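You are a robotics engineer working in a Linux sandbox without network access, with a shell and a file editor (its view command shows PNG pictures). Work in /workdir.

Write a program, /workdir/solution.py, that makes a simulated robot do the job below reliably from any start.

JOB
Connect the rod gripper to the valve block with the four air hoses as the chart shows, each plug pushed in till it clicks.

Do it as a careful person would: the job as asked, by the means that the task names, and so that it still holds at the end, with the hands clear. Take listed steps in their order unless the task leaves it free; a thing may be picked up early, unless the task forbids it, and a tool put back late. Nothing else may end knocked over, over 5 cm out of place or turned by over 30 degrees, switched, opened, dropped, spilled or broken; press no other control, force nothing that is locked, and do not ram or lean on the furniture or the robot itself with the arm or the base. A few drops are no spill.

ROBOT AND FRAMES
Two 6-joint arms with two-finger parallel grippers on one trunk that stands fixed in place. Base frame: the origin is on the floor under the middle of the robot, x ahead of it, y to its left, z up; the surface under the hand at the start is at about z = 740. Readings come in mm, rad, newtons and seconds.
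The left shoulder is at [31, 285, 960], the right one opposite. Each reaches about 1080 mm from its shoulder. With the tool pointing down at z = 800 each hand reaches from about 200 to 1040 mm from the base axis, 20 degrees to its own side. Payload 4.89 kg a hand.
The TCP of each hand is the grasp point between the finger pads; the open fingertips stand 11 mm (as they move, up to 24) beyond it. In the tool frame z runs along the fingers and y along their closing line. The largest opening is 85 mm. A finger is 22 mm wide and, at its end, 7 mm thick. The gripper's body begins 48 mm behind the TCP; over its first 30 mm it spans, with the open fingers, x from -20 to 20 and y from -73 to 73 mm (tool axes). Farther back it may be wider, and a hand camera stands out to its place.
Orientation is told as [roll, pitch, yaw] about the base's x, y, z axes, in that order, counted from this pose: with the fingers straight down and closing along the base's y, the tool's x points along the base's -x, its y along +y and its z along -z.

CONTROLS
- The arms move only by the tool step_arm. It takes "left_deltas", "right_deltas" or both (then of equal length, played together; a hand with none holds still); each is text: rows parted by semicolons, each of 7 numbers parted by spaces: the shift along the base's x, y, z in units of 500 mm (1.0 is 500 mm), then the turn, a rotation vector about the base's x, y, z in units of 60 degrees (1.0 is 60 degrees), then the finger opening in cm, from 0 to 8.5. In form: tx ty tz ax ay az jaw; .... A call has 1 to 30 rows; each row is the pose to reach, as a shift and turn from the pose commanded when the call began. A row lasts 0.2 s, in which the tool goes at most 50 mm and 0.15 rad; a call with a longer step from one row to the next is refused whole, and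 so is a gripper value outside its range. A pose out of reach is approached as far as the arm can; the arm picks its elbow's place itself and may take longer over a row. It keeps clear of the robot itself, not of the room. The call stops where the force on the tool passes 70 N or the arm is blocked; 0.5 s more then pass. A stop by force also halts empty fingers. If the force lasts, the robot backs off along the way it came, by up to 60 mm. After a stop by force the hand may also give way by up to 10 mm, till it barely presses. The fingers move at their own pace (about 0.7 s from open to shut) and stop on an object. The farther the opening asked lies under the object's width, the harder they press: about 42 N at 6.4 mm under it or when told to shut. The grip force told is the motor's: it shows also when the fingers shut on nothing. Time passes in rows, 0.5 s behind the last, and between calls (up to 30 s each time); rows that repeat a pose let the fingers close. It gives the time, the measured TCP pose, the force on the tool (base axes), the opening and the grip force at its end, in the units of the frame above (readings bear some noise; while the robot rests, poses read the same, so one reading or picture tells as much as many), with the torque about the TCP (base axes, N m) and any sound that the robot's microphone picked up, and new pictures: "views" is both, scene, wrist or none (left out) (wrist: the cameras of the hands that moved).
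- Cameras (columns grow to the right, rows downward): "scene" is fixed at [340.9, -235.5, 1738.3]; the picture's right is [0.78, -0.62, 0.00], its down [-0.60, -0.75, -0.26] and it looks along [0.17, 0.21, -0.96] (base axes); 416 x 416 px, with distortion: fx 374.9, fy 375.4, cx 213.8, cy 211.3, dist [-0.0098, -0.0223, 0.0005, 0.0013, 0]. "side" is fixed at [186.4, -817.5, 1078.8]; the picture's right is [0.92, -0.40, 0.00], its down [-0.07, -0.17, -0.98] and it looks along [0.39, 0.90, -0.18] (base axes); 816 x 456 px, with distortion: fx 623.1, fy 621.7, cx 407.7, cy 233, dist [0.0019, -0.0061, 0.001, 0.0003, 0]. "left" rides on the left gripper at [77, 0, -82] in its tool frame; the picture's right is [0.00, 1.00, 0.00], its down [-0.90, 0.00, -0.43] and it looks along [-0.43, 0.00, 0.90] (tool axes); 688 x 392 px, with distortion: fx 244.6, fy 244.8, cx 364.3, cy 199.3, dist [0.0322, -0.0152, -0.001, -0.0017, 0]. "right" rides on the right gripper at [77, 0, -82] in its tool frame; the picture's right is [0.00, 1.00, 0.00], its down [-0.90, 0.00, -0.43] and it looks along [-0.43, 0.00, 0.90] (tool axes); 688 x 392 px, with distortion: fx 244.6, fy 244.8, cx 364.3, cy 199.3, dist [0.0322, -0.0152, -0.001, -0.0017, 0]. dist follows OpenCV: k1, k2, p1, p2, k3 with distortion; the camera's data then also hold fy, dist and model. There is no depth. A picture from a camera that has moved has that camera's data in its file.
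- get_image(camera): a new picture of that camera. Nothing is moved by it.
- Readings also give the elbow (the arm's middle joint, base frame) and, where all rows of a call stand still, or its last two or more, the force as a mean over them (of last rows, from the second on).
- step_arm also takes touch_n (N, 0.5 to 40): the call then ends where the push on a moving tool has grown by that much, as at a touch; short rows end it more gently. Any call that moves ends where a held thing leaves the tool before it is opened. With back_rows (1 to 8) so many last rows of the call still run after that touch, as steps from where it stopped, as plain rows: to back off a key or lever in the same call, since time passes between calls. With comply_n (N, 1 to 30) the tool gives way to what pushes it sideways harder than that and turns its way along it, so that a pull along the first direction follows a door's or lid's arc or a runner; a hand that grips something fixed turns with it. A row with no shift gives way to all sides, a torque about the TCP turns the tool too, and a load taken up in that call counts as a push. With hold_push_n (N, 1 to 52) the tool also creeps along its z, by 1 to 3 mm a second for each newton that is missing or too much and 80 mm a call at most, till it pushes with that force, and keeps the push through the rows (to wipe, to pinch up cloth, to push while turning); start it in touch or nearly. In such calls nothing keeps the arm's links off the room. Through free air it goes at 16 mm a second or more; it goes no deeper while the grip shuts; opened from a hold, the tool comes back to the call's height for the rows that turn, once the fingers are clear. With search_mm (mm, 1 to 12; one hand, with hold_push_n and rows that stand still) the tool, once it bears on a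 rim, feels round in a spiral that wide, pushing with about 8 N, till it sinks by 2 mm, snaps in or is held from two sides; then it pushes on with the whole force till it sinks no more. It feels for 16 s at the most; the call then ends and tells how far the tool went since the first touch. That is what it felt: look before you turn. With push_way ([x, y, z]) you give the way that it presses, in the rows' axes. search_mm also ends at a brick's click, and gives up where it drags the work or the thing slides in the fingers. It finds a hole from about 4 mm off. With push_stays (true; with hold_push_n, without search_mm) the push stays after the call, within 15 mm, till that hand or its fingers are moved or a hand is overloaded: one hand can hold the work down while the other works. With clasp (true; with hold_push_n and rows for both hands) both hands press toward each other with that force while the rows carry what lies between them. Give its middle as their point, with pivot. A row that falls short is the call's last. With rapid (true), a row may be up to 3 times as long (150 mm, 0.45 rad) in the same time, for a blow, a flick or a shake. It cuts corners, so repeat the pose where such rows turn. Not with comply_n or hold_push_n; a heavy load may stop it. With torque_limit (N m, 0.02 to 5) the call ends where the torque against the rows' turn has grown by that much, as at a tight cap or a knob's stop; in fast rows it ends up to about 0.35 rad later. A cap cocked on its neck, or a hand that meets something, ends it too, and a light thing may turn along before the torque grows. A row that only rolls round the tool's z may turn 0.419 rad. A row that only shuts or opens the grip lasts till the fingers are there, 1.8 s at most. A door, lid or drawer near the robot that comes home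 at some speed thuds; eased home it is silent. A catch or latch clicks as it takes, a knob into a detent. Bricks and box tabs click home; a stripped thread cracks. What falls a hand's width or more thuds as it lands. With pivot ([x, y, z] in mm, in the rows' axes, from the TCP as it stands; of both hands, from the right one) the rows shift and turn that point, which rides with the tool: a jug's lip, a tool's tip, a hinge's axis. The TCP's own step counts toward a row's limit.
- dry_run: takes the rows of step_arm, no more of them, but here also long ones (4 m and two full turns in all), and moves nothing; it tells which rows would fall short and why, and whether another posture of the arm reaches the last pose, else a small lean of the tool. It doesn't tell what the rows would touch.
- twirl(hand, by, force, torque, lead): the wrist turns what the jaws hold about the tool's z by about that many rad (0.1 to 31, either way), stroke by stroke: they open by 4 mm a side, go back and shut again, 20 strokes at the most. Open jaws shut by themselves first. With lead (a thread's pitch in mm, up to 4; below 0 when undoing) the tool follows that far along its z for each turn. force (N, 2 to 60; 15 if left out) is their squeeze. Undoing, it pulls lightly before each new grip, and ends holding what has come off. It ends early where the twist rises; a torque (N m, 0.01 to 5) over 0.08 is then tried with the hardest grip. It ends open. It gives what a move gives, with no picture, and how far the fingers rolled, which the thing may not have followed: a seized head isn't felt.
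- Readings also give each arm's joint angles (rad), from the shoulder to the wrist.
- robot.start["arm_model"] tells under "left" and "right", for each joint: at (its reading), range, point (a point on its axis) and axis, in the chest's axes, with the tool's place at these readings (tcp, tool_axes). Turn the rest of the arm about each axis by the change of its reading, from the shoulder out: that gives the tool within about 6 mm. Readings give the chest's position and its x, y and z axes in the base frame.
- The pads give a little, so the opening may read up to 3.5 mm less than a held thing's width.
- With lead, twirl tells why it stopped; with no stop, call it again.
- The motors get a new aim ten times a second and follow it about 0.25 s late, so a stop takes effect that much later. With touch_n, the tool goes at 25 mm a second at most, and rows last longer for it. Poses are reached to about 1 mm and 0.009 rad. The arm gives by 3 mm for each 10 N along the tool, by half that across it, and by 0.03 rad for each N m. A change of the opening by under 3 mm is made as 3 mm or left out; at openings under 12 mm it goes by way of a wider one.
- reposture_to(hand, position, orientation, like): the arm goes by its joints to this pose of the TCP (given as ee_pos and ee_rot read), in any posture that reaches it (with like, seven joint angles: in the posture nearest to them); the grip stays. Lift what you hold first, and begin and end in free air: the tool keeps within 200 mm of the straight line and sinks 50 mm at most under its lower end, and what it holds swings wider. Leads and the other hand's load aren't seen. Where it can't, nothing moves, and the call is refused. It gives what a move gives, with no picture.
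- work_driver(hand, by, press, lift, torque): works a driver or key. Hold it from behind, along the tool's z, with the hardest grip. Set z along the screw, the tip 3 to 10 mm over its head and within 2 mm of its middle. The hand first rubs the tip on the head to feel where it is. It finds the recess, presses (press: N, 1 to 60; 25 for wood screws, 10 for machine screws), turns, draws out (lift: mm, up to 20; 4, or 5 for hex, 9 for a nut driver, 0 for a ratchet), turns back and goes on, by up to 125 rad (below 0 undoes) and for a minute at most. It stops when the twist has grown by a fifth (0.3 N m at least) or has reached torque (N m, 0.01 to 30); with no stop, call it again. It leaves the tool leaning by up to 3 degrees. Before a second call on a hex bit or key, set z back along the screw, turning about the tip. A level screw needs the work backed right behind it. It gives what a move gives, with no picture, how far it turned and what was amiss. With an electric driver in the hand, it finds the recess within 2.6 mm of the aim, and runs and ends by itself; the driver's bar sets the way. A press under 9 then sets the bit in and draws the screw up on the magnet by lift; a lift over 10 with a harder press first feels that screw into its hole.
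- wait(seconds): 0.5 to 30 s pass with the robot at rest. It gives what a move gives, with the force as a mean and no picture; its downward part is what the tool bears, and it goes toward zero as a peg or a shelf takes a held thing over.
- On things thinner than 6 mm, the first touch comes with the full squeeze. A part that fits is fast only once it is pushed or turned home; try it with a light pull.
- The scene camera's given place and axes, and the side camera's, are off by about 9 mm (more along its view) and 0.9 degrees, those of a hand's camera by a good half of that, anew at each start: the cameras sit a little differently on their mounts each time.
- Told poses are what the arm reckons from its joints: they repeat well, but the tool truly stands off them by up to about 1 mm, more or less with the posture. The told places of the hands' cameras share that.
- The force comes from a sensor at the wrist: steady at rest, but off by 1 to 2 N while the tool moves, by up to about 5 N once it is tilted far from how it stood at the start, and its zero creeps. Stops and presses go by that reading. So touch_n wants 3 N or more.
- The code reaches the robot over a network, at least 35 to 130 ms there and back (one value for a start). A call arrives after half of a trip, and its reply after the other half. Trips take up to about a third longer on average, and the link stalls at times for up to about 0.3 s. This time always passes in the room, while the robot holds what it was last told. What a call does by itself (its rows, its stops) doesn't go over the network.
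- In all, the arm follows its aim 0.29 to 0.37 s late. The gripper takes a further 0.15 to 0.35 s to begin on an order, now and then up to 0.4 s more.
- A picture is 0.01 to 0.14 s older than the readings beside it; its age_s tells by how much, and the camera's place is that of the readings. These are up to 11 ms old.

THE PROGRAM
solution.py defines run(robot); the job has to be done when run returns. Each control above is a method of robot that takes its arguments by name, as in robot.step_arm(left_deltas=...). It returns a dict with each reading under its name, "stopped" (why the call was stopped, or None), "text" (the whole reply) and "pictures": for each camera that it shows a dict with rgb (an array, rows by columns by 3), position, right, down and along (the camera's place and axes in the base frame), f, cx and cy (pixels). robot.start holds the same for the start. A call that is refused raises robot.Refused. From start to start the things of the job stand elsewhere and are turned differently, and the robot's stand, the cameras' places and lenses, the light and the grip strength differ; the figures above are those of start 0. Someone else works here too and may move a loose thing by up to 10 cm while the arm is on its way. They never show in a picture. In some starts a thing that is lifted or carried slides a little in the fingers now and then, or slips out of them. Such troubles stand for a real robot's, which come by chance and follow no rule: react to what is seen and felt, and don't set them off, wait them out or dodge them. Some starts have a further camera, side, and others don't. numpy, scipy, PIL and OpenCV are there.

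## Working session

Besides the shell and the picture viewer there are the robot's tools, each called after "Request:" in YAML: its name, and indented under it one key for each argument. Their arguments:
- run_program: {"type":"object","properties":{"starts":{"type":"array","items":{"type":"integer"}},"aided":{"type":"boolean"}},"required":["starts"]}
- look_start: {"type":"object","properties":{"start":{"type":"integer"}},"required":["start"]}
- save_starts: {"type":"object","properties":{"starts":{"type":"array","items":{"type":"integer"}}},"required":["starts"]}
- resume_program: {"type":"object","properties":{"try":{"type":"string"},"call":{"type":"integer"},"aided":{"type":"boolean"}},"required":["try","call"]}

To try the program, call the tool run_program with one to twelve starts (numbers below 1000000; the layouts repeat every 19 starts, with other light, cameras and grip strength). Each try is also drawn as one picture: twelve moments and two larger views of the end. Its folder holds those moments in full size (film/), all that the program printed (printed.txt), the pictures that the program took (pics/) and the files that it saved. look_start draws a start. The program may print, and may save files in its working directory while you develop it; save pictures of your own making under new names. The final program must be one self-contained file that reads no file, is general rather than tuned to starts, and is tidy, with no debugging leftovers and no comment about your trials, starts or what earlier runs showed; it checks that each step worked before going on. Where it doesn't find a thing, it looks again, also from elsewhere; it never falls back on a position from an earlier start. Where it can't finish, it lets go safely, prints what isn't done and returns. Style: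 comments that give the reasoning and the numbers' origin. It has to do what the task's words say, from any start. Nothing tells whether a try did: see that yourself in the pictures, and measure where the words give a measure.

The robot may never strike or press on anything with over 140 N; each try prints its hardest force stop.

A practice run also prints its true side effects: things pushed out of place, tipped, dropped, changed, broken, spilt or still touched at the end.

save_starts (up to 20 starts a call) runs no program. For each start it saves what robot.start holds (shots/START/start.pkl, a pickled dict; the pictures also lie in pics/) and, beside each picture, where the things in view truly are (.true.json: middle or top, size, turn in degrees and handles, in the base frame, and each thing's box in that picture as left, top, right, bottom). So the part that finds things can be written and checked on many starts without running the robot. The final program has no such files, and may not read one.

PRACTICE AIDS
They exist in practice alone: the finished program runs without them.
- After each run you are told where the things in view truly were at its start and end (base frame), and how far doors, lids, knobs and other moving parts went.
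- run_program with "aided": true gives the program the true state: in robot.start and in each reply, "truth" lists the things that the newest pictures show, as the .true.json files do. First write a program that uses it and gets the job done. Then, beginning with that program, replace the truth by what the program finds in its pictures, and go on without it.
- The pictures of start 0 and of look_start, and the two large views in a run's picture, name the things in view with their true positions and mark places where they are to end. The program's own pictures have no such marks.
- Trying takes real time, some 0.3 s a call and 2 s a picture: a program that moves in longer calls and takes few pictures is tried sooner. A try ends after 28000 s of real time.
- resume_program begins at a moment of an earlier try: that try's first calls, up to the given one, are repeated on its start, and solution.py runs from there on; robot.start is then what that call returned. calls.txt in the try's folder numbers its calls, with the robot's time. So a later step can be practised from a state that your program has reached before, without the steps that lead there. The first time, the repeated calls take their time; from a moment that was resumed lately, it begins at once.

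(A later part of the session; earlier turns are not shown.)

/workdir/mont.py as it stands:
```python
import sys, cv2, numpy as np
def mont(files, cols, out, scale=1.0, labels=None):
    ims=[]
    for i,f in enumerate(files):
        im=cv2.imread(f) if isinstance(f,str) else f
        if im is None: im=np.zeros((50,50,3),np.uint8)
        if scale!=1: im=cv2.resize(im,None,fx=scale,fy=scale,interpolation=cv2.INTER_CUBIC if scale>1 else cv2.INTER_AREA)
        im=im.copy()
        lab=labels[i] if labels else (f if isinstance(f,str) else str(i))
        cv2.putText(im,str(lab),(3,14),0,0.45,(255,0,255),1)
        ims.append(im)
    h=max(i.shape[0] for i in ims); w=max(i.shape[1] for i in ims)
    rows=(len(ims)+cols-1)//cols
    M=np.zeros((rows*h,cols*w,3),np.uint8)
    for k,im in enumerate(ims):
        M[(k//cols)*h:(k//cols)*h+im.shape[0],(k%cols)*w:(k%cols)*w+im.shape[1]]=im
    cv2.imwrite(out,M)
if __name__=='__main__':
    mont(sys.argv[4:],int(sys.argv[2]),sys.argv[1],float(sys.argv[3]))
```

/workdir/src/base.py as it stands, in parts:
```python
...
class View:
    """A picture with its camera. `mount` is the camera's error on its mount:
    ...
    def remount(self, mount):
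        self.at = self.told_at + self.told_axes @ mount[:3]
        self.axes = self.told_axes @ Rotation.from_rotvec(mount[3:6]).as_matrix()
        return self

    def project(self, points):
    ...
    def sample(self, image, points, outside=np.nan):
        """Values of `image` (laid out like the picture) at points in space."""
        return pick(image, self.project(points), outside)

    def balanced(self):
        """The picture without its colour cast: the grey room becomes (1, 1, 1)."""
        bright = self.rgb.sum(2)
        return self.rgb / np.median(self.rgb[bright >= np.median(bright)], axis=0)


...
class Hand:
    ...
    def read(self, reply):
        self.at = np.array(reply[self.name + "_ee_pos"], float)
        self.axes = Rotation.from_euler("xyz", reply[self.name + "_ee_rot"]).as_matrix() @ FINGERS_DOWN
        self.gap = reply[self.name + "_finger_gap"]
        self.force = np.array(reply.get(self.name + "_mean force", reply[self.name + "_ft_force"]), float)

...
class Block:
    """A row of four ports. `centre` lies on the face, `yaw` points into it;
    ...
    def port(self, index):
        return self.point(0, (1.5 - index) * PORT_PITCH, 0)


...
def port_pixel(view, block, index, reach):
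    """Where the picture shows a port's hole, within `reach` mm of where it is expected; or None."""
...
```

Request:
run_program:
  starts: [0,1,2,3,4,5,6,7,8,9]
  aided: true

```text
start 0: the program ran to its end; ended at 18 s after 24 calls; force stops 0; side effects: none; picture: runs/006_start0/film.png
truly, at the start (base frame, mm): blue air hose middle [420.0, -87.0, 745.0]; blue hose plug middle [552.0, -45.0, 747.0], turned -82.0 degrees; blue hose plug middle [553.0, -92.0, 747.0], turned -81.0 degrees; yellow air hose middle [499.0, 233.0, 743.0]; yellow hose plug middle [634.0, 217.0, 747.0], turned -106.0 degrees; yellow hose plug middle [623.0, 176.0, 747.0], turned -106.0 degrees; red air hose middle [435.0, 65.0, 743.0]; red hose plug middle [569.0, 40.0, 747.0], turned -109.0 degrees; red hose plug middle [555.0, 0.0, 747.0], turned -109.0 degrees; black air hose middle [455.0, -151.0, 745.0]; black hose plug middle [582.0, -194.0, 747.0], turned -117.0 degrees; black hose plug middle [573.0, -210.0, 747.0], turned -109.0 degrees; hose chart middle [896.0, -37.0, 928.0], turned -87.0 degrees
truly, at the end (base frame, mm): blue air hose middle [420.0, -87.0, 745.0]; blue hose plug middle [552.0, -45.0, 747.0], turned -82.0 degrees; blue hose plug middle [553.0, -92.0, 747.0], turned -81.0 degrees; yellow air hose middle [499.0, 233.0, 743.0]; yellow hose plug middle [634.0, 217.0, 747.0], turned -106.0 degrees; yellow hose plug middle [623.0, 176.0, 747.0], turned -106.0 degrees; red air hose middle [435.0, 65.0, 743.0]; red hose plug middle [569.0, 40.0, 747.0], turned -109.0 degrees; red hose plug middle [555.0, 0.0, 747.0], turned -109.0 degrees; black air hose middle [455.0, -151.0, 745.0]; black hose plug middle [582.0, -194.0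, 747.0], turned -117.0 degrees; black hose plug middle [573.0, -210.0, 747.0], turned -109.0 degrees; hose chart middle [896.0, -37.0, 928.0], turned -87.0 degrees
left [(0.24, [663.0, 55.0, 785.5], -1.5), (0.21, [661.5, -174.5, 785.5], -1.5)]
right [(0.21, [657.0, -167.0, 785.5], 0.0), (0.21, [655.5, 52.0, 785.5], 0.0)]

start 1: the program ran to its end; ended at 18 s after 24 calls; force stops 0; side effects: none; picture: runs/006_start1/film.png
truly, at the start (base frame, mm): blue air hose middle [461.0, -104.0, 745.0]; blue hose plug middle [597.0, -100.0, 747.0], turned -97.0 degrees; blue hose plug middle [591.0, -141.0, 747.0], turned -98.0 degrees; yellow air hose middle [409.0, 173.0, 743.0]; yellow hose plug middle [534.0, 120.0, 747.0], turned -122.0 degrees; yellow hose plug middle [512.0, 84.0, 747.0], turned -122.0 degrees; red air hose middle [455.0, -43.0, 745.0]; red hose plug middle [588.0, -8.0, 747.0], turned -84.0 degrees; red hose plug middle [589.0, -48.0, 747.0], turned -83.0 degrees; black air hose middle [380.0, -224.0, 743.0]; black hose plug middle [515.0, -229.0, 747.0], turned -101.0 degrees; black hose plug middle [507.0, -270.0, 747.0], turned -101.0 degrees; hose chart middle [890.0, 65.0, 928.0], turned -85.0 degrees
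truly, at the end (base frame, mm): blue air hose middle [461.0, -104.0, 745.0]; blue hose plug middle [597.0, -100.0, 747.0], turned -97.0 degrees; blue hose plug middle [591.0, -141.0, 747.0], turned -98.0 degrees; yellow air hose middle [409.0, 173.0, 743.0]; yellow hose plug middle [534.0, 120.0, 747.0], turned -122.0 degrees; yellow hose plug middle [512.0, 84.0, 747.0], turned -122.0 degrees; red air hose middle [455.0, -43.0, 745.0]; red hose plug middle [588.0, -8.0, 747.0], turned -84.0 degrees; red hose plug middle [589.0, -48.0, 747.0], turned -83.0 degrees; black air hose middle [380.0, -224.0, 743.0]; black hose plug middle [515.0, -229.0, 747.0], turned -101.0 degrees; black hose plug middle [507.0, -270.0, 747.0], turned -101.0 degrees; hose chart middle [890.0, 65.0, 928.0], turned -85.0 degrees
left [(0.24, [660.0, 68.5, 785.5], 0.0), (0.22, [660.0, -158.0, 785.5], 0.0)]
right [(0.24, [666.0, -165.5, 785.5], -1.5), (0.22, [669.0, 62.5, 785.5], 0.0)]

start 2: the program ran to its end; ended at 18 s after 24 calls; force stops 0; side effects: none; picture: runs/006_start2/film.png
truly, at the start (base frame, mm): blue air hose middle [320.0, -156.0, 746.0]; blue hose plug middle [438.0, -115.0, 747.0], turned -62.0 degrees; blue hose plug middle [460.0, -150.0, 747.0], turned -63.0 degrees; yellow air hose middle [364.0, 203.0, 743.0]; yellow hose plug middle [484.0, 139.0, 747.0], turned -127.0 degrees; yellow hose plug middle [458.0, 105.0, 747.0], turned -127.0 degrees; red air hose middle [308.0, -8.0, 743.0]; red hose plug middle [439.0, 28.0, 747.0], turned -84.0 degrees; red hose plug middle [444.0, -14.0, 747.0], turned -84.0 degrees; black air hose middle [266.0, -218.0, 743.0]; black hose plug middle [391.0, -200.0, 747.0], turned -95.0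 degrees; black hose plug middle [408.0, -233.0, 747.0], turned -90.0 degrees; hose chart middle [799.0, -80.0, 928.0], turned -86.0 degrees
truly, at the end (base frame, mm): blue air hose middle [320.0, -156.0, 746.0]; blue hose plug middle [438.0, -115.0, 747.0], turned -62.0 degrees; blue hose plug middle [460.0, -150.0, 747.0], turned -63.0 degrees; yellow air hose middle [364.0, 203.0, 743.0]; yellow hose plug middle [484.0, 139.0, 747.0], turned -127.0 degrees; yellow hose plug middle [458.0, 105.0, 747.0], turned -127.0 degrees; red air hose middle [308.0, -8.0, 743.0]; red hose plug middle [439.0, 28.0, 747.0], turned -84.0 degrees; red hose plug middle [444.0, -14.0, 747.0], turned -84.0 degrees; black air hose middle [266.0, -218.0, 743.0]; black hose plug middle [391.0, -200.0, 747.0], turned -95.0 degrees; black hose plug middle [408.0, -233.0, 747.0], turned -90.0 degrees; hose chart middle [799.0, -80.0, 928.0], turned -86.0 degrees
left [(0.18, [562.5, 62.5, 785.5], 0.0), (0.16, [564.0, -162.5, 785.5], 0.0)]
right [(0.28, [558.0, -165.5, 785.5], 0.0), (0.25, [558.0, 53.5, 785.5], 0.0)]

start 3: the program ran to its end; ended at 19 s after 24 calls; force stops 0; side effects: none; picture: runs/006_start3/film.png
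truly, at the start (base frame, mm): blue air hose middle [333.0, 21.0, 743.0]; blue hose plug middle [453.0, 61.0, 747.0], turned -85.0 degrees; blue hose plug middle [471.0, 44.0, 747.0], turned -75.0 degrees; yellow air hose middle [341.0, 288.0, 743.0]; yellow hose plug middle [476.0, 298.0, 747.0], turned -95.0 degrees; yellow hose plug middle [473.0, 256.0, 747.0], turned -95.0 degrees; red air hose middle [344.0, 174.0, 745.0]; red hose plug middle [474.0, 174.0, 748.0], turned 96.0 degrees; red hose plug middle [449.0, 100.0, 747.0], turned 51.0 degrees; black air hose middle [315.0, -103.0, 743.0]; black hose plug middle [434.0, -38.0, 747.0], turned -70.0 degrees; black hose plug middle [448.0, -78.0, 747.0], turned -70.0 degrees; hose chart middle [846.0, 98.0, 928.0], turned -91.0 degrees
truly, at the end (base frame, mm): blue air hose middle [333.0, 21.0, 743.0]; blue hose plug middle [453.0, 61.0, 747.0], turned -85.0 degrees; blue hose plug middle [471.0, 44.0, 747.0], turned -75.0 degrees; yellow air hose middle [341.0, 288.0, 743.0]; yellow hose plug middle [476.0, 298.0, 747.0], turned -95.0 degrees; yellow hose plug middle [473.0, 256.0, 747.0], turned -95.0 degrees; red air hose middle [344.0, 174.0, 745.0]; red hose plug middle [474.0, 174.0, 748.0], turned 96.0 degrees; red hose plug middle [449.0, 100.0, 747.0], turned 51.0 degrees; black air hose middle [315.0, -103.0, 743.0]; black hose plug middle [434.0, -38.0, 747.0], turned -70.0 degrees; black hose plug middle [448.0, -78.0, 747.0], turned -70.0 degrees; hose chart middle [846.0, 98.0, 928.0], turned -91.0 degrees
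left [(0.16, [612.0, 209.5, 785.5], 0.0), (0.13, [612.0, -6.5, 785.5], 1.5)]
right [(0.25, [616.5, -11.0, 785.5], 0.0), (0.19, [619.5, 217.0, 785.5], 0.0)]

start 4: the program ran to its end; ended at 19 s after 24 calls; force stops 0; side effects: none; picture: runs/006_start4/film.png
truly, at the start (base frame, mm): blue air hose middle [413.0, -36.0, 748.0]; blue hose plug middle [552.0, -32.0, 747.0], turned -96.0 degrees; blue hose plug middle [537.0, -92.0, 747.0], turned -105.0 degrees; yellow air hose middle [392.0, 222.0, 743.0]; yellow hose plug middle [523.0, 186.0, 747.0], turned -114.0 degrees; yellow hose plug middle [505.0, 148.0, 747.0], turned -114.0 degrees; red air hose middle [404.0, -9.0, 743.0]; red hose plug middle [519.0, 63.0, 747.0], turned -65.0 degrees; red hose plug middle [522.0, 48.0, 747.0], turned -54.0 degrees; black air hose middle [476.0, -203.0, 743.0]; black hose plug middle [605.0, -242.0, 747.0], turned -115.0 degrees; black hose plug middle [587.0, -280.0, 747.0], turned -115.0 degrees; hose chart middle [825.0, -82.0, 928.0], turned -93.0 degrees
truly, at the end (base frame, mm): blue air hose middle [413.0, -36.0, 748.0]; blue hose plug middle [552.0, -32.0, 747.0], turned -96.0 degrees; blue hose plug middle [537.0, -92.0, 747.0], turned -105.0 degrees; yellow air hose middle [392.0, 222.0, 743.0]; yellow hose plug middle [523.0, 186.0, 747.0], turned -114.0 degrees; yellow hose plug middle [505.0, 148.0, 747.0], turned -114.0 degrees; red air hose middle [404.0, -9.0, 743.0]; red hose plug middle [519.0, 63.0, 747.0], turned -65.0 degrees; red hose plug middle [522.0, 48.0, 747.0], turned -54.0 degrees; black air hose middle [476.0, -203.0, 743.0]; black hose plug middle [605.0, -242.0, 747.0], turned -115.0 degrees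; black hose plug middle [587.0, -280.0, 747.0], turned -115.0 degrees; hose chart middle [825.0, -82.0, 928.0], turned -93.0 degrees
left [(0.24, [606.0, 106.0, 785.5], -1.5), (0.2, [601.5, -117.5, 785.5], -1.5)]
right [(0.28, [606.0, -116.0, 785.5], 0.0), (0.23, [604.5, 103.0, 785.5], 0.0)]

start 5: the program ran to its end; ended at 18 s after 24 calls; force stops 0; side effects: none; picture: runs/006_start5/film.png
truly, at the start (base frame, mm): blue air hose middle [364.0, -127.0, 745.0]; blue hose plug middle [482.0, -53.0, 747.0], turned -66.0 degrees; blue hose plug middle [490.0, -95.0, 747.0], turned -66.0 degrees; yellow air hose middle [391.0, 166.0, 743.0]; yellow hose plug middle [527.0, 172.0, 747.0], turned -96.0 degrees; yellow hose plug middle [522.0, 130.0, 747.0], turned -96.0 degrees; red air hose middle [406.0, 17.0, 743.0]; red hose plug middle [533.0, 68.0, 747.0], turned -77.0 degrees; red hose plug middle [542.0, 27.0, 747.0], turned -77.0 degrees; black air hose middle [390.0, -206.0, 745.0]; black hose plug middle [520.0, -198.0, 747.0], turned -95.0 degrees; black hose plug middle [526.0, -233.0, 747.0], turned -94.0 degrees; hose chart middle [829.0, -58.0, 928.0], turned -88.0 degrees
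truly, at the end (base frame, mm): blue air hose middle [364.0, -127.0, 745.0]; blue hose plug middle [482.0, -53.0, 747.0], turned -66.0 degrees; blue hose plug middle [490.0, -95.0, 747.0], turned -66.0 degrees; yellow air hose middle [391.0, 166.0, 743.0]; yellow hose plug middle [527.0, 172.0, 747.0], turned -96.0 degrees; yellow hose plug middle [522.0, 130.0, 747.0], turned -96.0 degrees; red air hose middle [406.0, 17.0, 743.0]; red hose plug middle [533.0, 68.0, 747.0], turned -77.0 degrees; red hose plug middle [542.0, 27.0, 747.0], turned -77.0 degrees; black air hose middle [390.0, -206.0, 745.0]; black hose plug middle [520.0, -198.0, 747.0], turned -95.0 degrees; black hose plug middle [526.0, -233.0, 747.0], turned -94.0 degrees; hose chart middle [829.0, -58.0, 928.0], turned -88.0 degrees
left [(0.23, [610.5, 119.5, 785.5], 0.0), (0.22, [609.0, -102.5, 785.5], 0.0)]
right [(0.2, [618.0, -108.5, 785.5], -1.5), (0.17, [621.0, 119.5, 785.5], 0.0)]

start 6: the program ran to its end; ended at 18 s after 24 calls; force stops 0; side effects: none; picture: runs/006_start6/film.png
truly, at the start (base frame, mm): blue air hose middle [377.0, 35.0, 743.0]; blue hose plug middle [495.0, 101.0, 747.0], turned -70.0 degrees; blue hose plug middle [509.0, 62.0, 747.0], turned -70.0 degrees; yellow air hose middle [416.0, 338.0, 743.0]; yellow hose plug middle [540.0, 393.0, 747.0], turned -75.0 degrees; yellow hose plug middle [551.0, 352.0, 747.0], turned -75.0 degrees; red air hose middle [382.0, 194.0, 743.0]; red hose plug middle [517.0, 189.0, 747.0], turned -101.0 degrees; red hose plug middle [509.0, 147.0, 747.0], turned -101.0 degrees; black air hose middle [286.0, -147.0, 743.0]; black hose plug middle [404.0, -81.0, 747.0], turned -70.0 degrees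; black hose plug middle [419.0, -121.0, 747.0], turned -70.0 degrees; hose chart middle [807.0, 158.0, 928.0], turned -89.0 degrees
truly, at the end (base frame, mm): blue air hose middle [377.0, 35.0, 743.0]; blue hose plug middle [495.0, 101.0, 747.0], turned -70.0 degrees; blue hose plug middle [509.0, 62.0, 747.0], turned -70.0 degrees; yellow air hose middle [416.0, 338.0, 743.0]; yellow hose plug middle [540.0, 393.0, 747.0], turned -75.0 degrees; yellow hose plug middle [551.0, 352.0, 747.0], turned -75.0 degrees; red air hose middle [382.0, 194.0, 743.0]; red hose plug middle [517.0, 189.0, 747.0], turned -101.0 degrees; red hose plug middle [509.0, 147.0, 747.0], turned -101.0 degrees; black air hose middle [286.0, -147.0, 743.0]; black hose plug middle [404.0, -81.0, 747.0], turned -70.0 degrees; black hose plug middle [419.0, -121.0, 747.0], turned -70.0 degrees; hose chart middle [807.0, 158.0, 928.0], turned -89.0 degrees
left [(0.19, [570.0, -18.5, 785.5], 0.0), (0.19, [570.0, 212.5, 785.5], 0.0)]
right [(0.2, [565.5, -2.0, 785.5], 0.0), (0.07, [565.5, 193.0, 785.5], 0.0)]

start 7: the program ran to its end; ended at 19 s after 24 calls; force stops 0; side effects: none; picture: runs/006_start7/film.png
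truly, at the start (base frame, mm): blue air hose middle [273.0, 8.0, 743.0]; blue hose plug middle [408.0, 51.0, 747.0], turned -84.0 degrees; blue hose plug middle [406.0, -32.0, 747.0], turned -94.0 degrees; yellow air hose middle [370.0, 230.0, 743.0]; yellow hose plug middle [504.0, 251.0, 747.0], turned -90.0 degrees; yellow hose plug middle [504.0, 209.0, 747.0], turned -90.0 degrees; red air hose middle [333.0, 20.0, 745.0]; red hose plug middle [460.0, 75.0, 747.0], turned -78.0 degrees; red hose plug middle [474.0, -4.0, 747.0], turned -90.0 degrees; black air hose middle [353.0, -230.0, 743.0]; black hose plug middle [487.0, -209.0, 747.0], turned -90.0 degrees; black hose plug middle [487.0, -251.0, 747.0], turned -90.0 degrees; hose chart middle [787.0, -28.0, 928.0], turned -95.0 degrees
truly, at the end (base frame, mm): blue air hose middle [273.0, 8.0, 743.0]; blue hose plug middle [408.0, 51.0, 747.0], turned -84.0 degrees; blue hose plug middle [406.0, -32.0, 747.0], turned -94.0 degrees; yellow air hose middle [370.0, 230.0, 743.0]; yellow hose plug middle [504.0, 251.0, 747.0], turned -90.0 degrees; yellow hose plug middle [504.0, 209.0, 747.0], turned -90.0 degrees; red air hose middle [333.0, 20.0, 745.0]; red hose plug middle [460.0, 75.0, 747.0], turned -78.0 degrees; red hose plug middle [474.0, -4.0, 747.0], turned -90.0 degrees; black air hose middle [353.0, -230.0, 743.0]; black hose plug middle [487.0, -209.0, 747.0], turned -90.0 degrees; black hose plug middle [487.0, -251.0, 747.0], turned -90.0 degrees; hose chart middle [787.0, -28.0, 928.0], turned -95.0 degrees
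left [(0.3, [564.0, 112.0, 785.5], 1.5), (0.27, [567.0, -110.0, 785.5], 0.0)]
right [(0.3, [562.5, -117.5, 785.5], 1.5), (0.25, [559.5, 107.5, 785.5], 0.0)]

start 8: the program ran to its end; ended at 18 s after 24 calls; force stops 0; side effects: none; picture: runs/006_start8/film.png
truly, at the start (base frame, mm): blue air hose middle [301.0, -3.0, 743.0]; blue hose plug middle [425.0, 52.0, 747.0], turned -75.0 degrees; blue hose plug middle [436.0, 11.0, 747.0], turned -75.0 degrees; yellow air hose middle [356.0, 242.0, 743.0]; yellow hose plug middle [491.0, 252.0, 747.0], turned -95.0 degrees; yellow hose plug middle [488.0, 210.0, 747.0], turned -95.0 degrees; red air hose middle [343.0, 149.0, 743.0]; red hose plug middle [478.0, 165.0, 747.0], turned -92.0 degrees; red hose plug middle [476.0, 123.0, 747.0], turned -92.0 degrees; black air hose middle [384.0, -50.0, 743.0]; black hose plug middle [509.0, 8.0, 747.0], turned -84.0 degrees; black hose plug middle [513.0, -34.0, 747.0], turned -84.0 degrees; hose chart middle [776.0, -10.0, 928.0], turned -92.0 degrees
truly, at the end (base frame, mm): blue air hose middle [301.0, -3.0, 743.0]; blue hose plug middle [425.0, 52.0, 747.0], turned -75.0 degrees; blue hose plug middle [436.0, 11.0, 747.0], turned -75.0 degrees; yellow air hose middle [356.0, 242.0, 743.0]; yellow hose plug middle [491.0, 252.0, 747.0], turned -95.0 degrees; yellow hose plug middle [488.0, 210.0, 747.0], turned -95.0 degrees; red air hose middle [343.0, 149.0, 743.0]; red hose plug middle [478.0, 165.0, 747.0], turned -92.0 degrees; red hose plug middle [476.0, 123.0, 747.0], turned -92.0 degrees; black air hose middle [384.0, -50.0, 743.0]; black hose plug middle [509.0, 8.0, 747.0], turned -84.0 degrees; black hose plug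 middle [513.0, -34.0, 747.0], turned -84.0 degrees; hose chart middle [776.0, -10.0, 928.0], turned -92.0 degrees
left [(0.28, [576.0, 163.0, 785.5], -1.5), (0.24, [573.0, -62.0, 785.5], -1.5)]
right [(0.23, [561.0, -65.0, 785.5], 1.5), (0.16, [558.0, 160.0, 785.5], 1.5)]

start 9: the program ran to its end; ended at 19 s after 24 calls; force stops 0; side effects: none; picture: runs/006_start9/film.png
truly, at the start (base frame, mm): blue air hose middle [370.0, -47.0, 743.0]; blue hose plug middle [501.0, -89.0, 747.0], turned -118.0 degrees; blue hose plug middle [480.0, -120.0, 747.0], turned -111.0 degrees; yellow air hose middle [408.0, 152.0, 743.0]; yellow hose plug middle [543.0, 139.0, 747.0], turned -104.0 degrees; yellow hose plug middle [532.0, 98.0, 747.0], turned -104.0 degrees; red air hose middle [412.0, 15.0, 746.0]; red hose plug middle [546.0, 46.0, 747.0], turned -83.0 degrees; red hose plug middle [545.0, 10.0, 747.0], turned -82.0 degrees; black air hose middle [486.0, -168.0, 743.0]; black hose plug middle [601.0, -96.0, 747.0], turned -67.0 degrees; black hose plug middle [617.0, -135.0, 747.0], turned -67.0 degrees
truly, at the end (base frame, mm): blue air hose middle [370.0, -47.0, 743.0]; blue hose plug middle [501.0, -89.0, 747.0], turned -118.0 degrees; blue hose plug middle [480.0, -120.0, 747.0], turned -111.0 degrees; yellow air hose middle [408.0, 152.0, 743.0]; yellow hose plug middle [543.0, 139.0, 747.0], turned -104.0 degrees; yellow hose plug middle [532.0, 98.0, 747.0], turned -104.0 degrees; red air hose middle [412.0, 15.0, 746.0]; red hose plug middle [546.0, 46.0, 747.0], turned -83.0 degrees; red hose plug middle [545.0, 10.0, 747.0], turned -82.0 degrees; black air hose middle [486.0, -168.0, 743.0]; black hose plug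 middle [601.0, -96.0, 747.0], turned -67.0 degrees; black hose plug middle [617.0, -135.0, 747.0], turned -67.0 degrees; hose chart middle [871.0, -81.0, 928.0], turned -90.0 degrees
left [(0.25, [663.0, 67.0, 785.5], -1.5), (0.2, [658.5, -149.0, 785.5], 0.0)]
right [(0.21, [661.5, -161.0, 785.5], 0.0), (0.21, [660.0, 61.0, 785.5], 0.0)]
```

```bash
cd /workdir
python3 - <<'E'
import pickle
from mont import mont
d=pickle.load(open('runs/006_start3/log.pkl','rb'))['log']
e=pickle.load(open('runs/006_start6/log.pkl','rb'))['log']
mont([l['pic']['rgb'][...,::-1] for l in d[0::2]+[e[1],e[13],e[14],e[15]]],3,'v/a.png',0.85)
E
```

```text
(no output)
```

View /workdir/v/a.png

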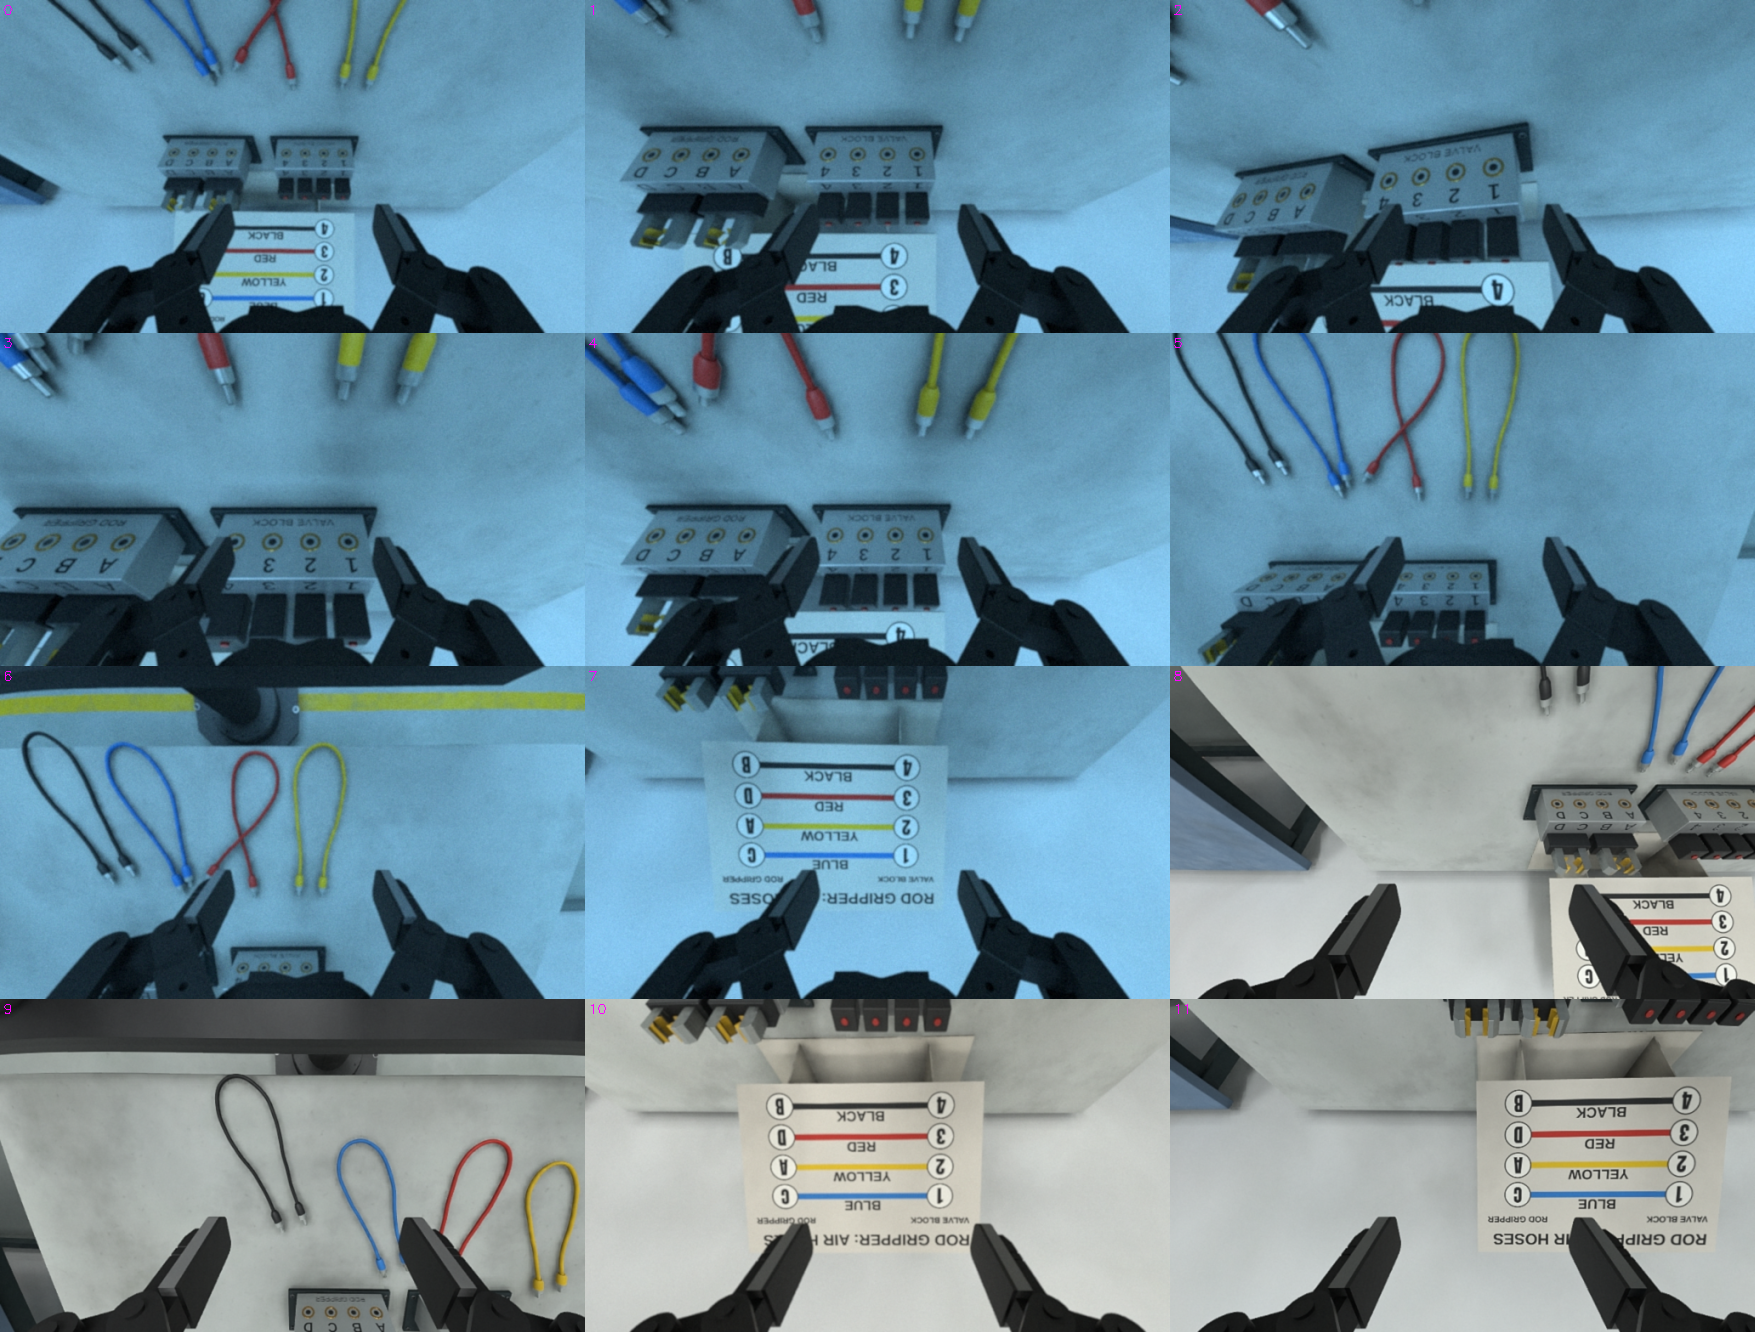

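```bash
cd /workdir; cat > t2.py <<'E'
import pickle,time,sys
exec(open('src/base.py').read())
np.set_printoptions(precision=2,suppress=True,linewidth=200)
from mont import mont
ims=[];out={}
for s in range(10):
  D=pickle.load(open(f'runs/006_start{s}/log.pkl','rb'))
  for cam in('left','right'):
    log=[l for l in D['log'] if l['cam']==cam]
    views=[View(l['pic'],np.zeros(6)) for l in log]
    blocks=[Block(*b) for b in D['blocks']]; mount=np.zeros(6)
    for reach in (16,3):
        obs=[(v,b,k,port_pixel(v,blocks[b],k,reach)) for v in views[:5] for b in range(2) for k in range(4)]
        obs=[o for o in obs if o[3] is not None]
        def res(x):
            for v in views:v.remount(x)
            B=[Block(x[6+4*b:9+4*b],x[9+4*b]) for b in range(2)]
            return np.r_[np.concatenate([v.project(B[b].port(k))-c for v,b,k,c in obs])/0.3,x[:3]/6,x[3:6]/0.01]
        r=optimize.least_squares(res,np.r_[mount,blocks[0].centre,blocks[0].yaw,blocks[1].centre,blocks[1].yaw],loss='soft_l1',x_scale=np.r_[1,1,1,.005,.005,.005,np.ones(8)])
        x=r.x;mount=x[:6];res(x);blocks=[Block(x[6+4*b:9+4*b],x[9+4*b]) for b in range(2)]
    c0=np.array([l['axes'].T@(v.told_at-l['at']) for l,v in zip(log,views)])
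    print(s,cam[0],len(obs),'rms',round(r.fun[:-6].std()*.3,2),mount[:3],np.degrees(mount[3:]),x[6:],'cam0',log[0]['cam0'][0],c0.mean(0),c0.std(0))
    # pad outline on its plane
    ax=log[2]['axes'];at=log[2]['at'];v=views[2]
    sil=np.max([w.balanced().mean(2) for w in views],0).astype(np.float32)
    X,Z=np.meshgrid(np.arange(-20,20,.2),np.arange(20,-30,-.2))
    a=[v.sample(sil,at+np.stack([X,0*X+sg*log[2]['gap']/2,Z],-1)@ax.T) for sg in(-1,1)]
    out[s,cam]=(mount,x[6:],a)
pickle.dump(out,open('cal.pkl','wb'))
m=np.mean([o[2] for o in out.values()],(0,1))
im=cv2.cvtColor((np.clip(m,0,1)*255).astype(np.uint8),cv2.COLOR_GRAY2BGR);im=cv2.resize(im,None,fx=3,fy=3)
for x in range(-20,20,5):
    for z in range(-30,20,5): cv2.circle(im,(int((x+20)*15+1),int((20-z)*15+1)),2,(0,0,255),-1)
cv2.imwrite('v/a.png',im)
E
time python3 t2.py
```

```text
0 l 39 rms 0.08 [-0.23  1.2   6.32] [ 0.25  0.8  -0.18] [ 664.13   62.78  784.19    0.07  664.24 -161.38  784.26    0.17] cam0 [ 77.4    0.95 -80.7 ] [ 77.57   1.01 -81.06] [0.25 0.12 0.34]
0 r 37 rms 0.09 [ 3.57  4.15 -0.42] [-0.07  0.27  0.36] [ 664.85   62.65  786.14    0.03  665.36 -161.65  785.77   -0.02] cam0 [ 76.6    0.15 -81.9 ] [ 76.27  -0.15 -81.71] [0.15 0.1  0.25]
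1 l 38 rms 0.1 [-8.83 -3.46 10.17] [-0.46 -0.1  -0.16] [ 663.72   60.49  783.64    0.16  664.17 -163.63  783.9     0.27] cam0 [ 78.1  -0.3 -80.7] [ 78.07  -0.42 -81.32] [0.19 0.13 0.47]
1 r 37 rms 0.09 [4.12 4.34 3.03] [ 0.36  0.21 -0.45] [ 664.56   63.31  787.77    0.01  665.35 -160.74  787.29    0.02] cam0 [ 76.8   0.4 -81.5] [ 76.74   0.5  -81.85] [0.25 0.18 0.17]
2 l 39 rms 0.1 [ 1.1  -1.44 -1.66] [-0.2   0.03  0.07] [ 562.63   63.2   785.33    0.19  562.41 -160.9   785.79    0.06] cam0 [ 78.1    0.04 -80.8 ] [ 78.36  -0.03 -81.26] [0.16 0.26 0.57]
2 r 37 rms 0.1 [ 1.56  3.65 -0.51] [-0.34  0.46  0.02] [ 563.77   62.19  787.44   -0.08  564.61 -161.51  786.7    -0.08] cam0 [ 76.7   0.5 -81.9] [ 76.41   0.4  -81.7 ] [0.21 0.12 0.14]
3 l 38 rms 0.12 [ 5.89  1.23 -9.9 ] [-0.36 -0.33 -0.07] [616.35 214.07 785.26   0.27 616.68  -9.87 785.55   0.28] cam0 [ 75.9   1.2 -80.6] [ 76.47   1.17 -80.42] [0.37 0.16 0.29]
3 r 38 rms 0.12 [-1.73 -1.03 -0.45] [-0.13  0.07 -0.2 ] [614.17 210.72 786.77  -0.13 614.58 -13.17 786.66   0.03] cam0 [ 76.7  -0.7 -81.8] [ 76.6   -0.51 -81.91] [0.22 0.19 0.19]
4 l 39 rms 0.14 [ 3.73 -1.24  7.42] [-0.24  0.3  -0.91] [ 612.94  111.62  783.92    0.05  612.61 -111.96  784.22    0.24] cam0 [ 77.96   0.01 -80.64] [ 77.94   0.03 -81.39] [0.2  0.16 0.37]
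4 r 37 rms 0.11 [ 0.42  1.01 -1.42] [-0.45  0.34  0.48] [ 613.29  112.55  786.64   -0.27  613.53 -110.93  785.89   -0.28] cam0 [ 76.5    0.51 -81.6 ] [ 76.35   0.34 -81.65] [0.31 0.16 0.19]
5 l 38 rms 0.09 [-7.16  0.5   1.83] [-0.    0.07 -0.49] [ 613.98  113.28  785.48    0.25  614.   -110.56  785.92    0.24] cam0 [ 76.8   1.8 -80.6] [ 77.11   1.47 -80.73] [0.43 0.13 0.14]
5 r 38 rms 0.08 [-4.17 -2.    1.26] [-0.45  0.05 -0.69] [ 616.19  111.07  786.66    0.13  616.69 -113.46  786.82    0.12] cam0 [ 76.52  -0.5  -81.78] [ 76.12  -0.43 -81.72] [0.17 0.12 0.23]
6 l 39 rms 0.1 [ 0.88 -6.5   5.53] [-0.01 -0.2  -0.09] [563.43 210.94 785.14  -0.03 563.26 -13.2  785.23   0.12] cam0 [ 78.04   0.64 -80.86] [ 78.13   0.76 -81.25] [0.27 0.26 0.52]
6 r 34 rms 0.1 [-3.15  0.26 11.87] [-0.07 -0.12 -0.18] [565.75 173.93 787.97   0.09 565.59 -12.9  788.04  -0.01] cam0 [ 76.14   0.21 -82.15] [ 76.27   0.4  -81.69] [0.17 0.22 0.2 ]
7 l 39 rms 0.12 [-1.92 -0.93 -7.56] [-0.32  0.14  0.38] [ 563.8   110.53  785.47    0.16  564.15 -113.42  785.81    0.35] cam0 [ 77.4  -1.  -80.8] [ 77.47  -0.96 -81.18] [0.32 0.19 0.37]
7 r 37 rms 0.11 [ 4.52 -1.55  7.67] [-0.03  0.36  0.78] [ 565.17  113.11  785.63   -0.08  564.78 -111.33  785.12   -0.33] cam0 [ 76.97   0.5  -81.71] [ 76.96   0.41 -81.92] [0.21 0.15 0.23]
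8 l 38 rms 0.11 [-0.93 -5.77 -4.14] [ 0.03  0.12 -0.66] [567.33 163.   785.91  -0.04 567.94 -62.16 785.37  -0.02] cam0 [ 75.96  -0.5  -80.83] [ 76.19  -0.42 -80.58] [0.28 0.18 0.36]
8 r 21 rms 0.11 [ 5.5  -6.34  6.15] [-0.6   0.07  0.49] [594.15 196.83 762.8   -2.86 562.35 -59.69 783.86   0.17] cam0 [ 77.5   -0.19 -81.7 ] [ 77.1   -0.4  -81.93] [0.24 0.21 0.22]
9 l 38 rms 0.12 [-2.89 -0.19 -5.54] [ 0.   0.1 -0.6] [ 665.48   63.17  784.46    0.12  665.29 -160.35  784.84    0.28] cam0 [ 75.5    0.19 -80.7 ] [ 76.21   0.43 -80.54] [0.32 0.16 0.33]
9 r 38 rms 0.08 [-2.04  0.13 -3.9 ] [-0.37 -0.01  0.05] [ 662.89   61.81  787.28    0.07  663.92 -162.4   787.04    0.18] cam0 [ 76.9   -0.36 -81.8 ] [ 76.83  -0.41 -81.94] [0.26 0.13 0.24]/workdir/t2.py:31: RuntimeWarning: invalid value encountered in cast
  im=cv2.cvtColor((np.clip(m,0,1)*255).astype(np.uint8),cv2.COLOR_GRAY2BGR);im=cv2.resize(im,None,fx=3,fy=3)

real	0m33.161s
user	0m32.971s
sys	0m0.273s
```

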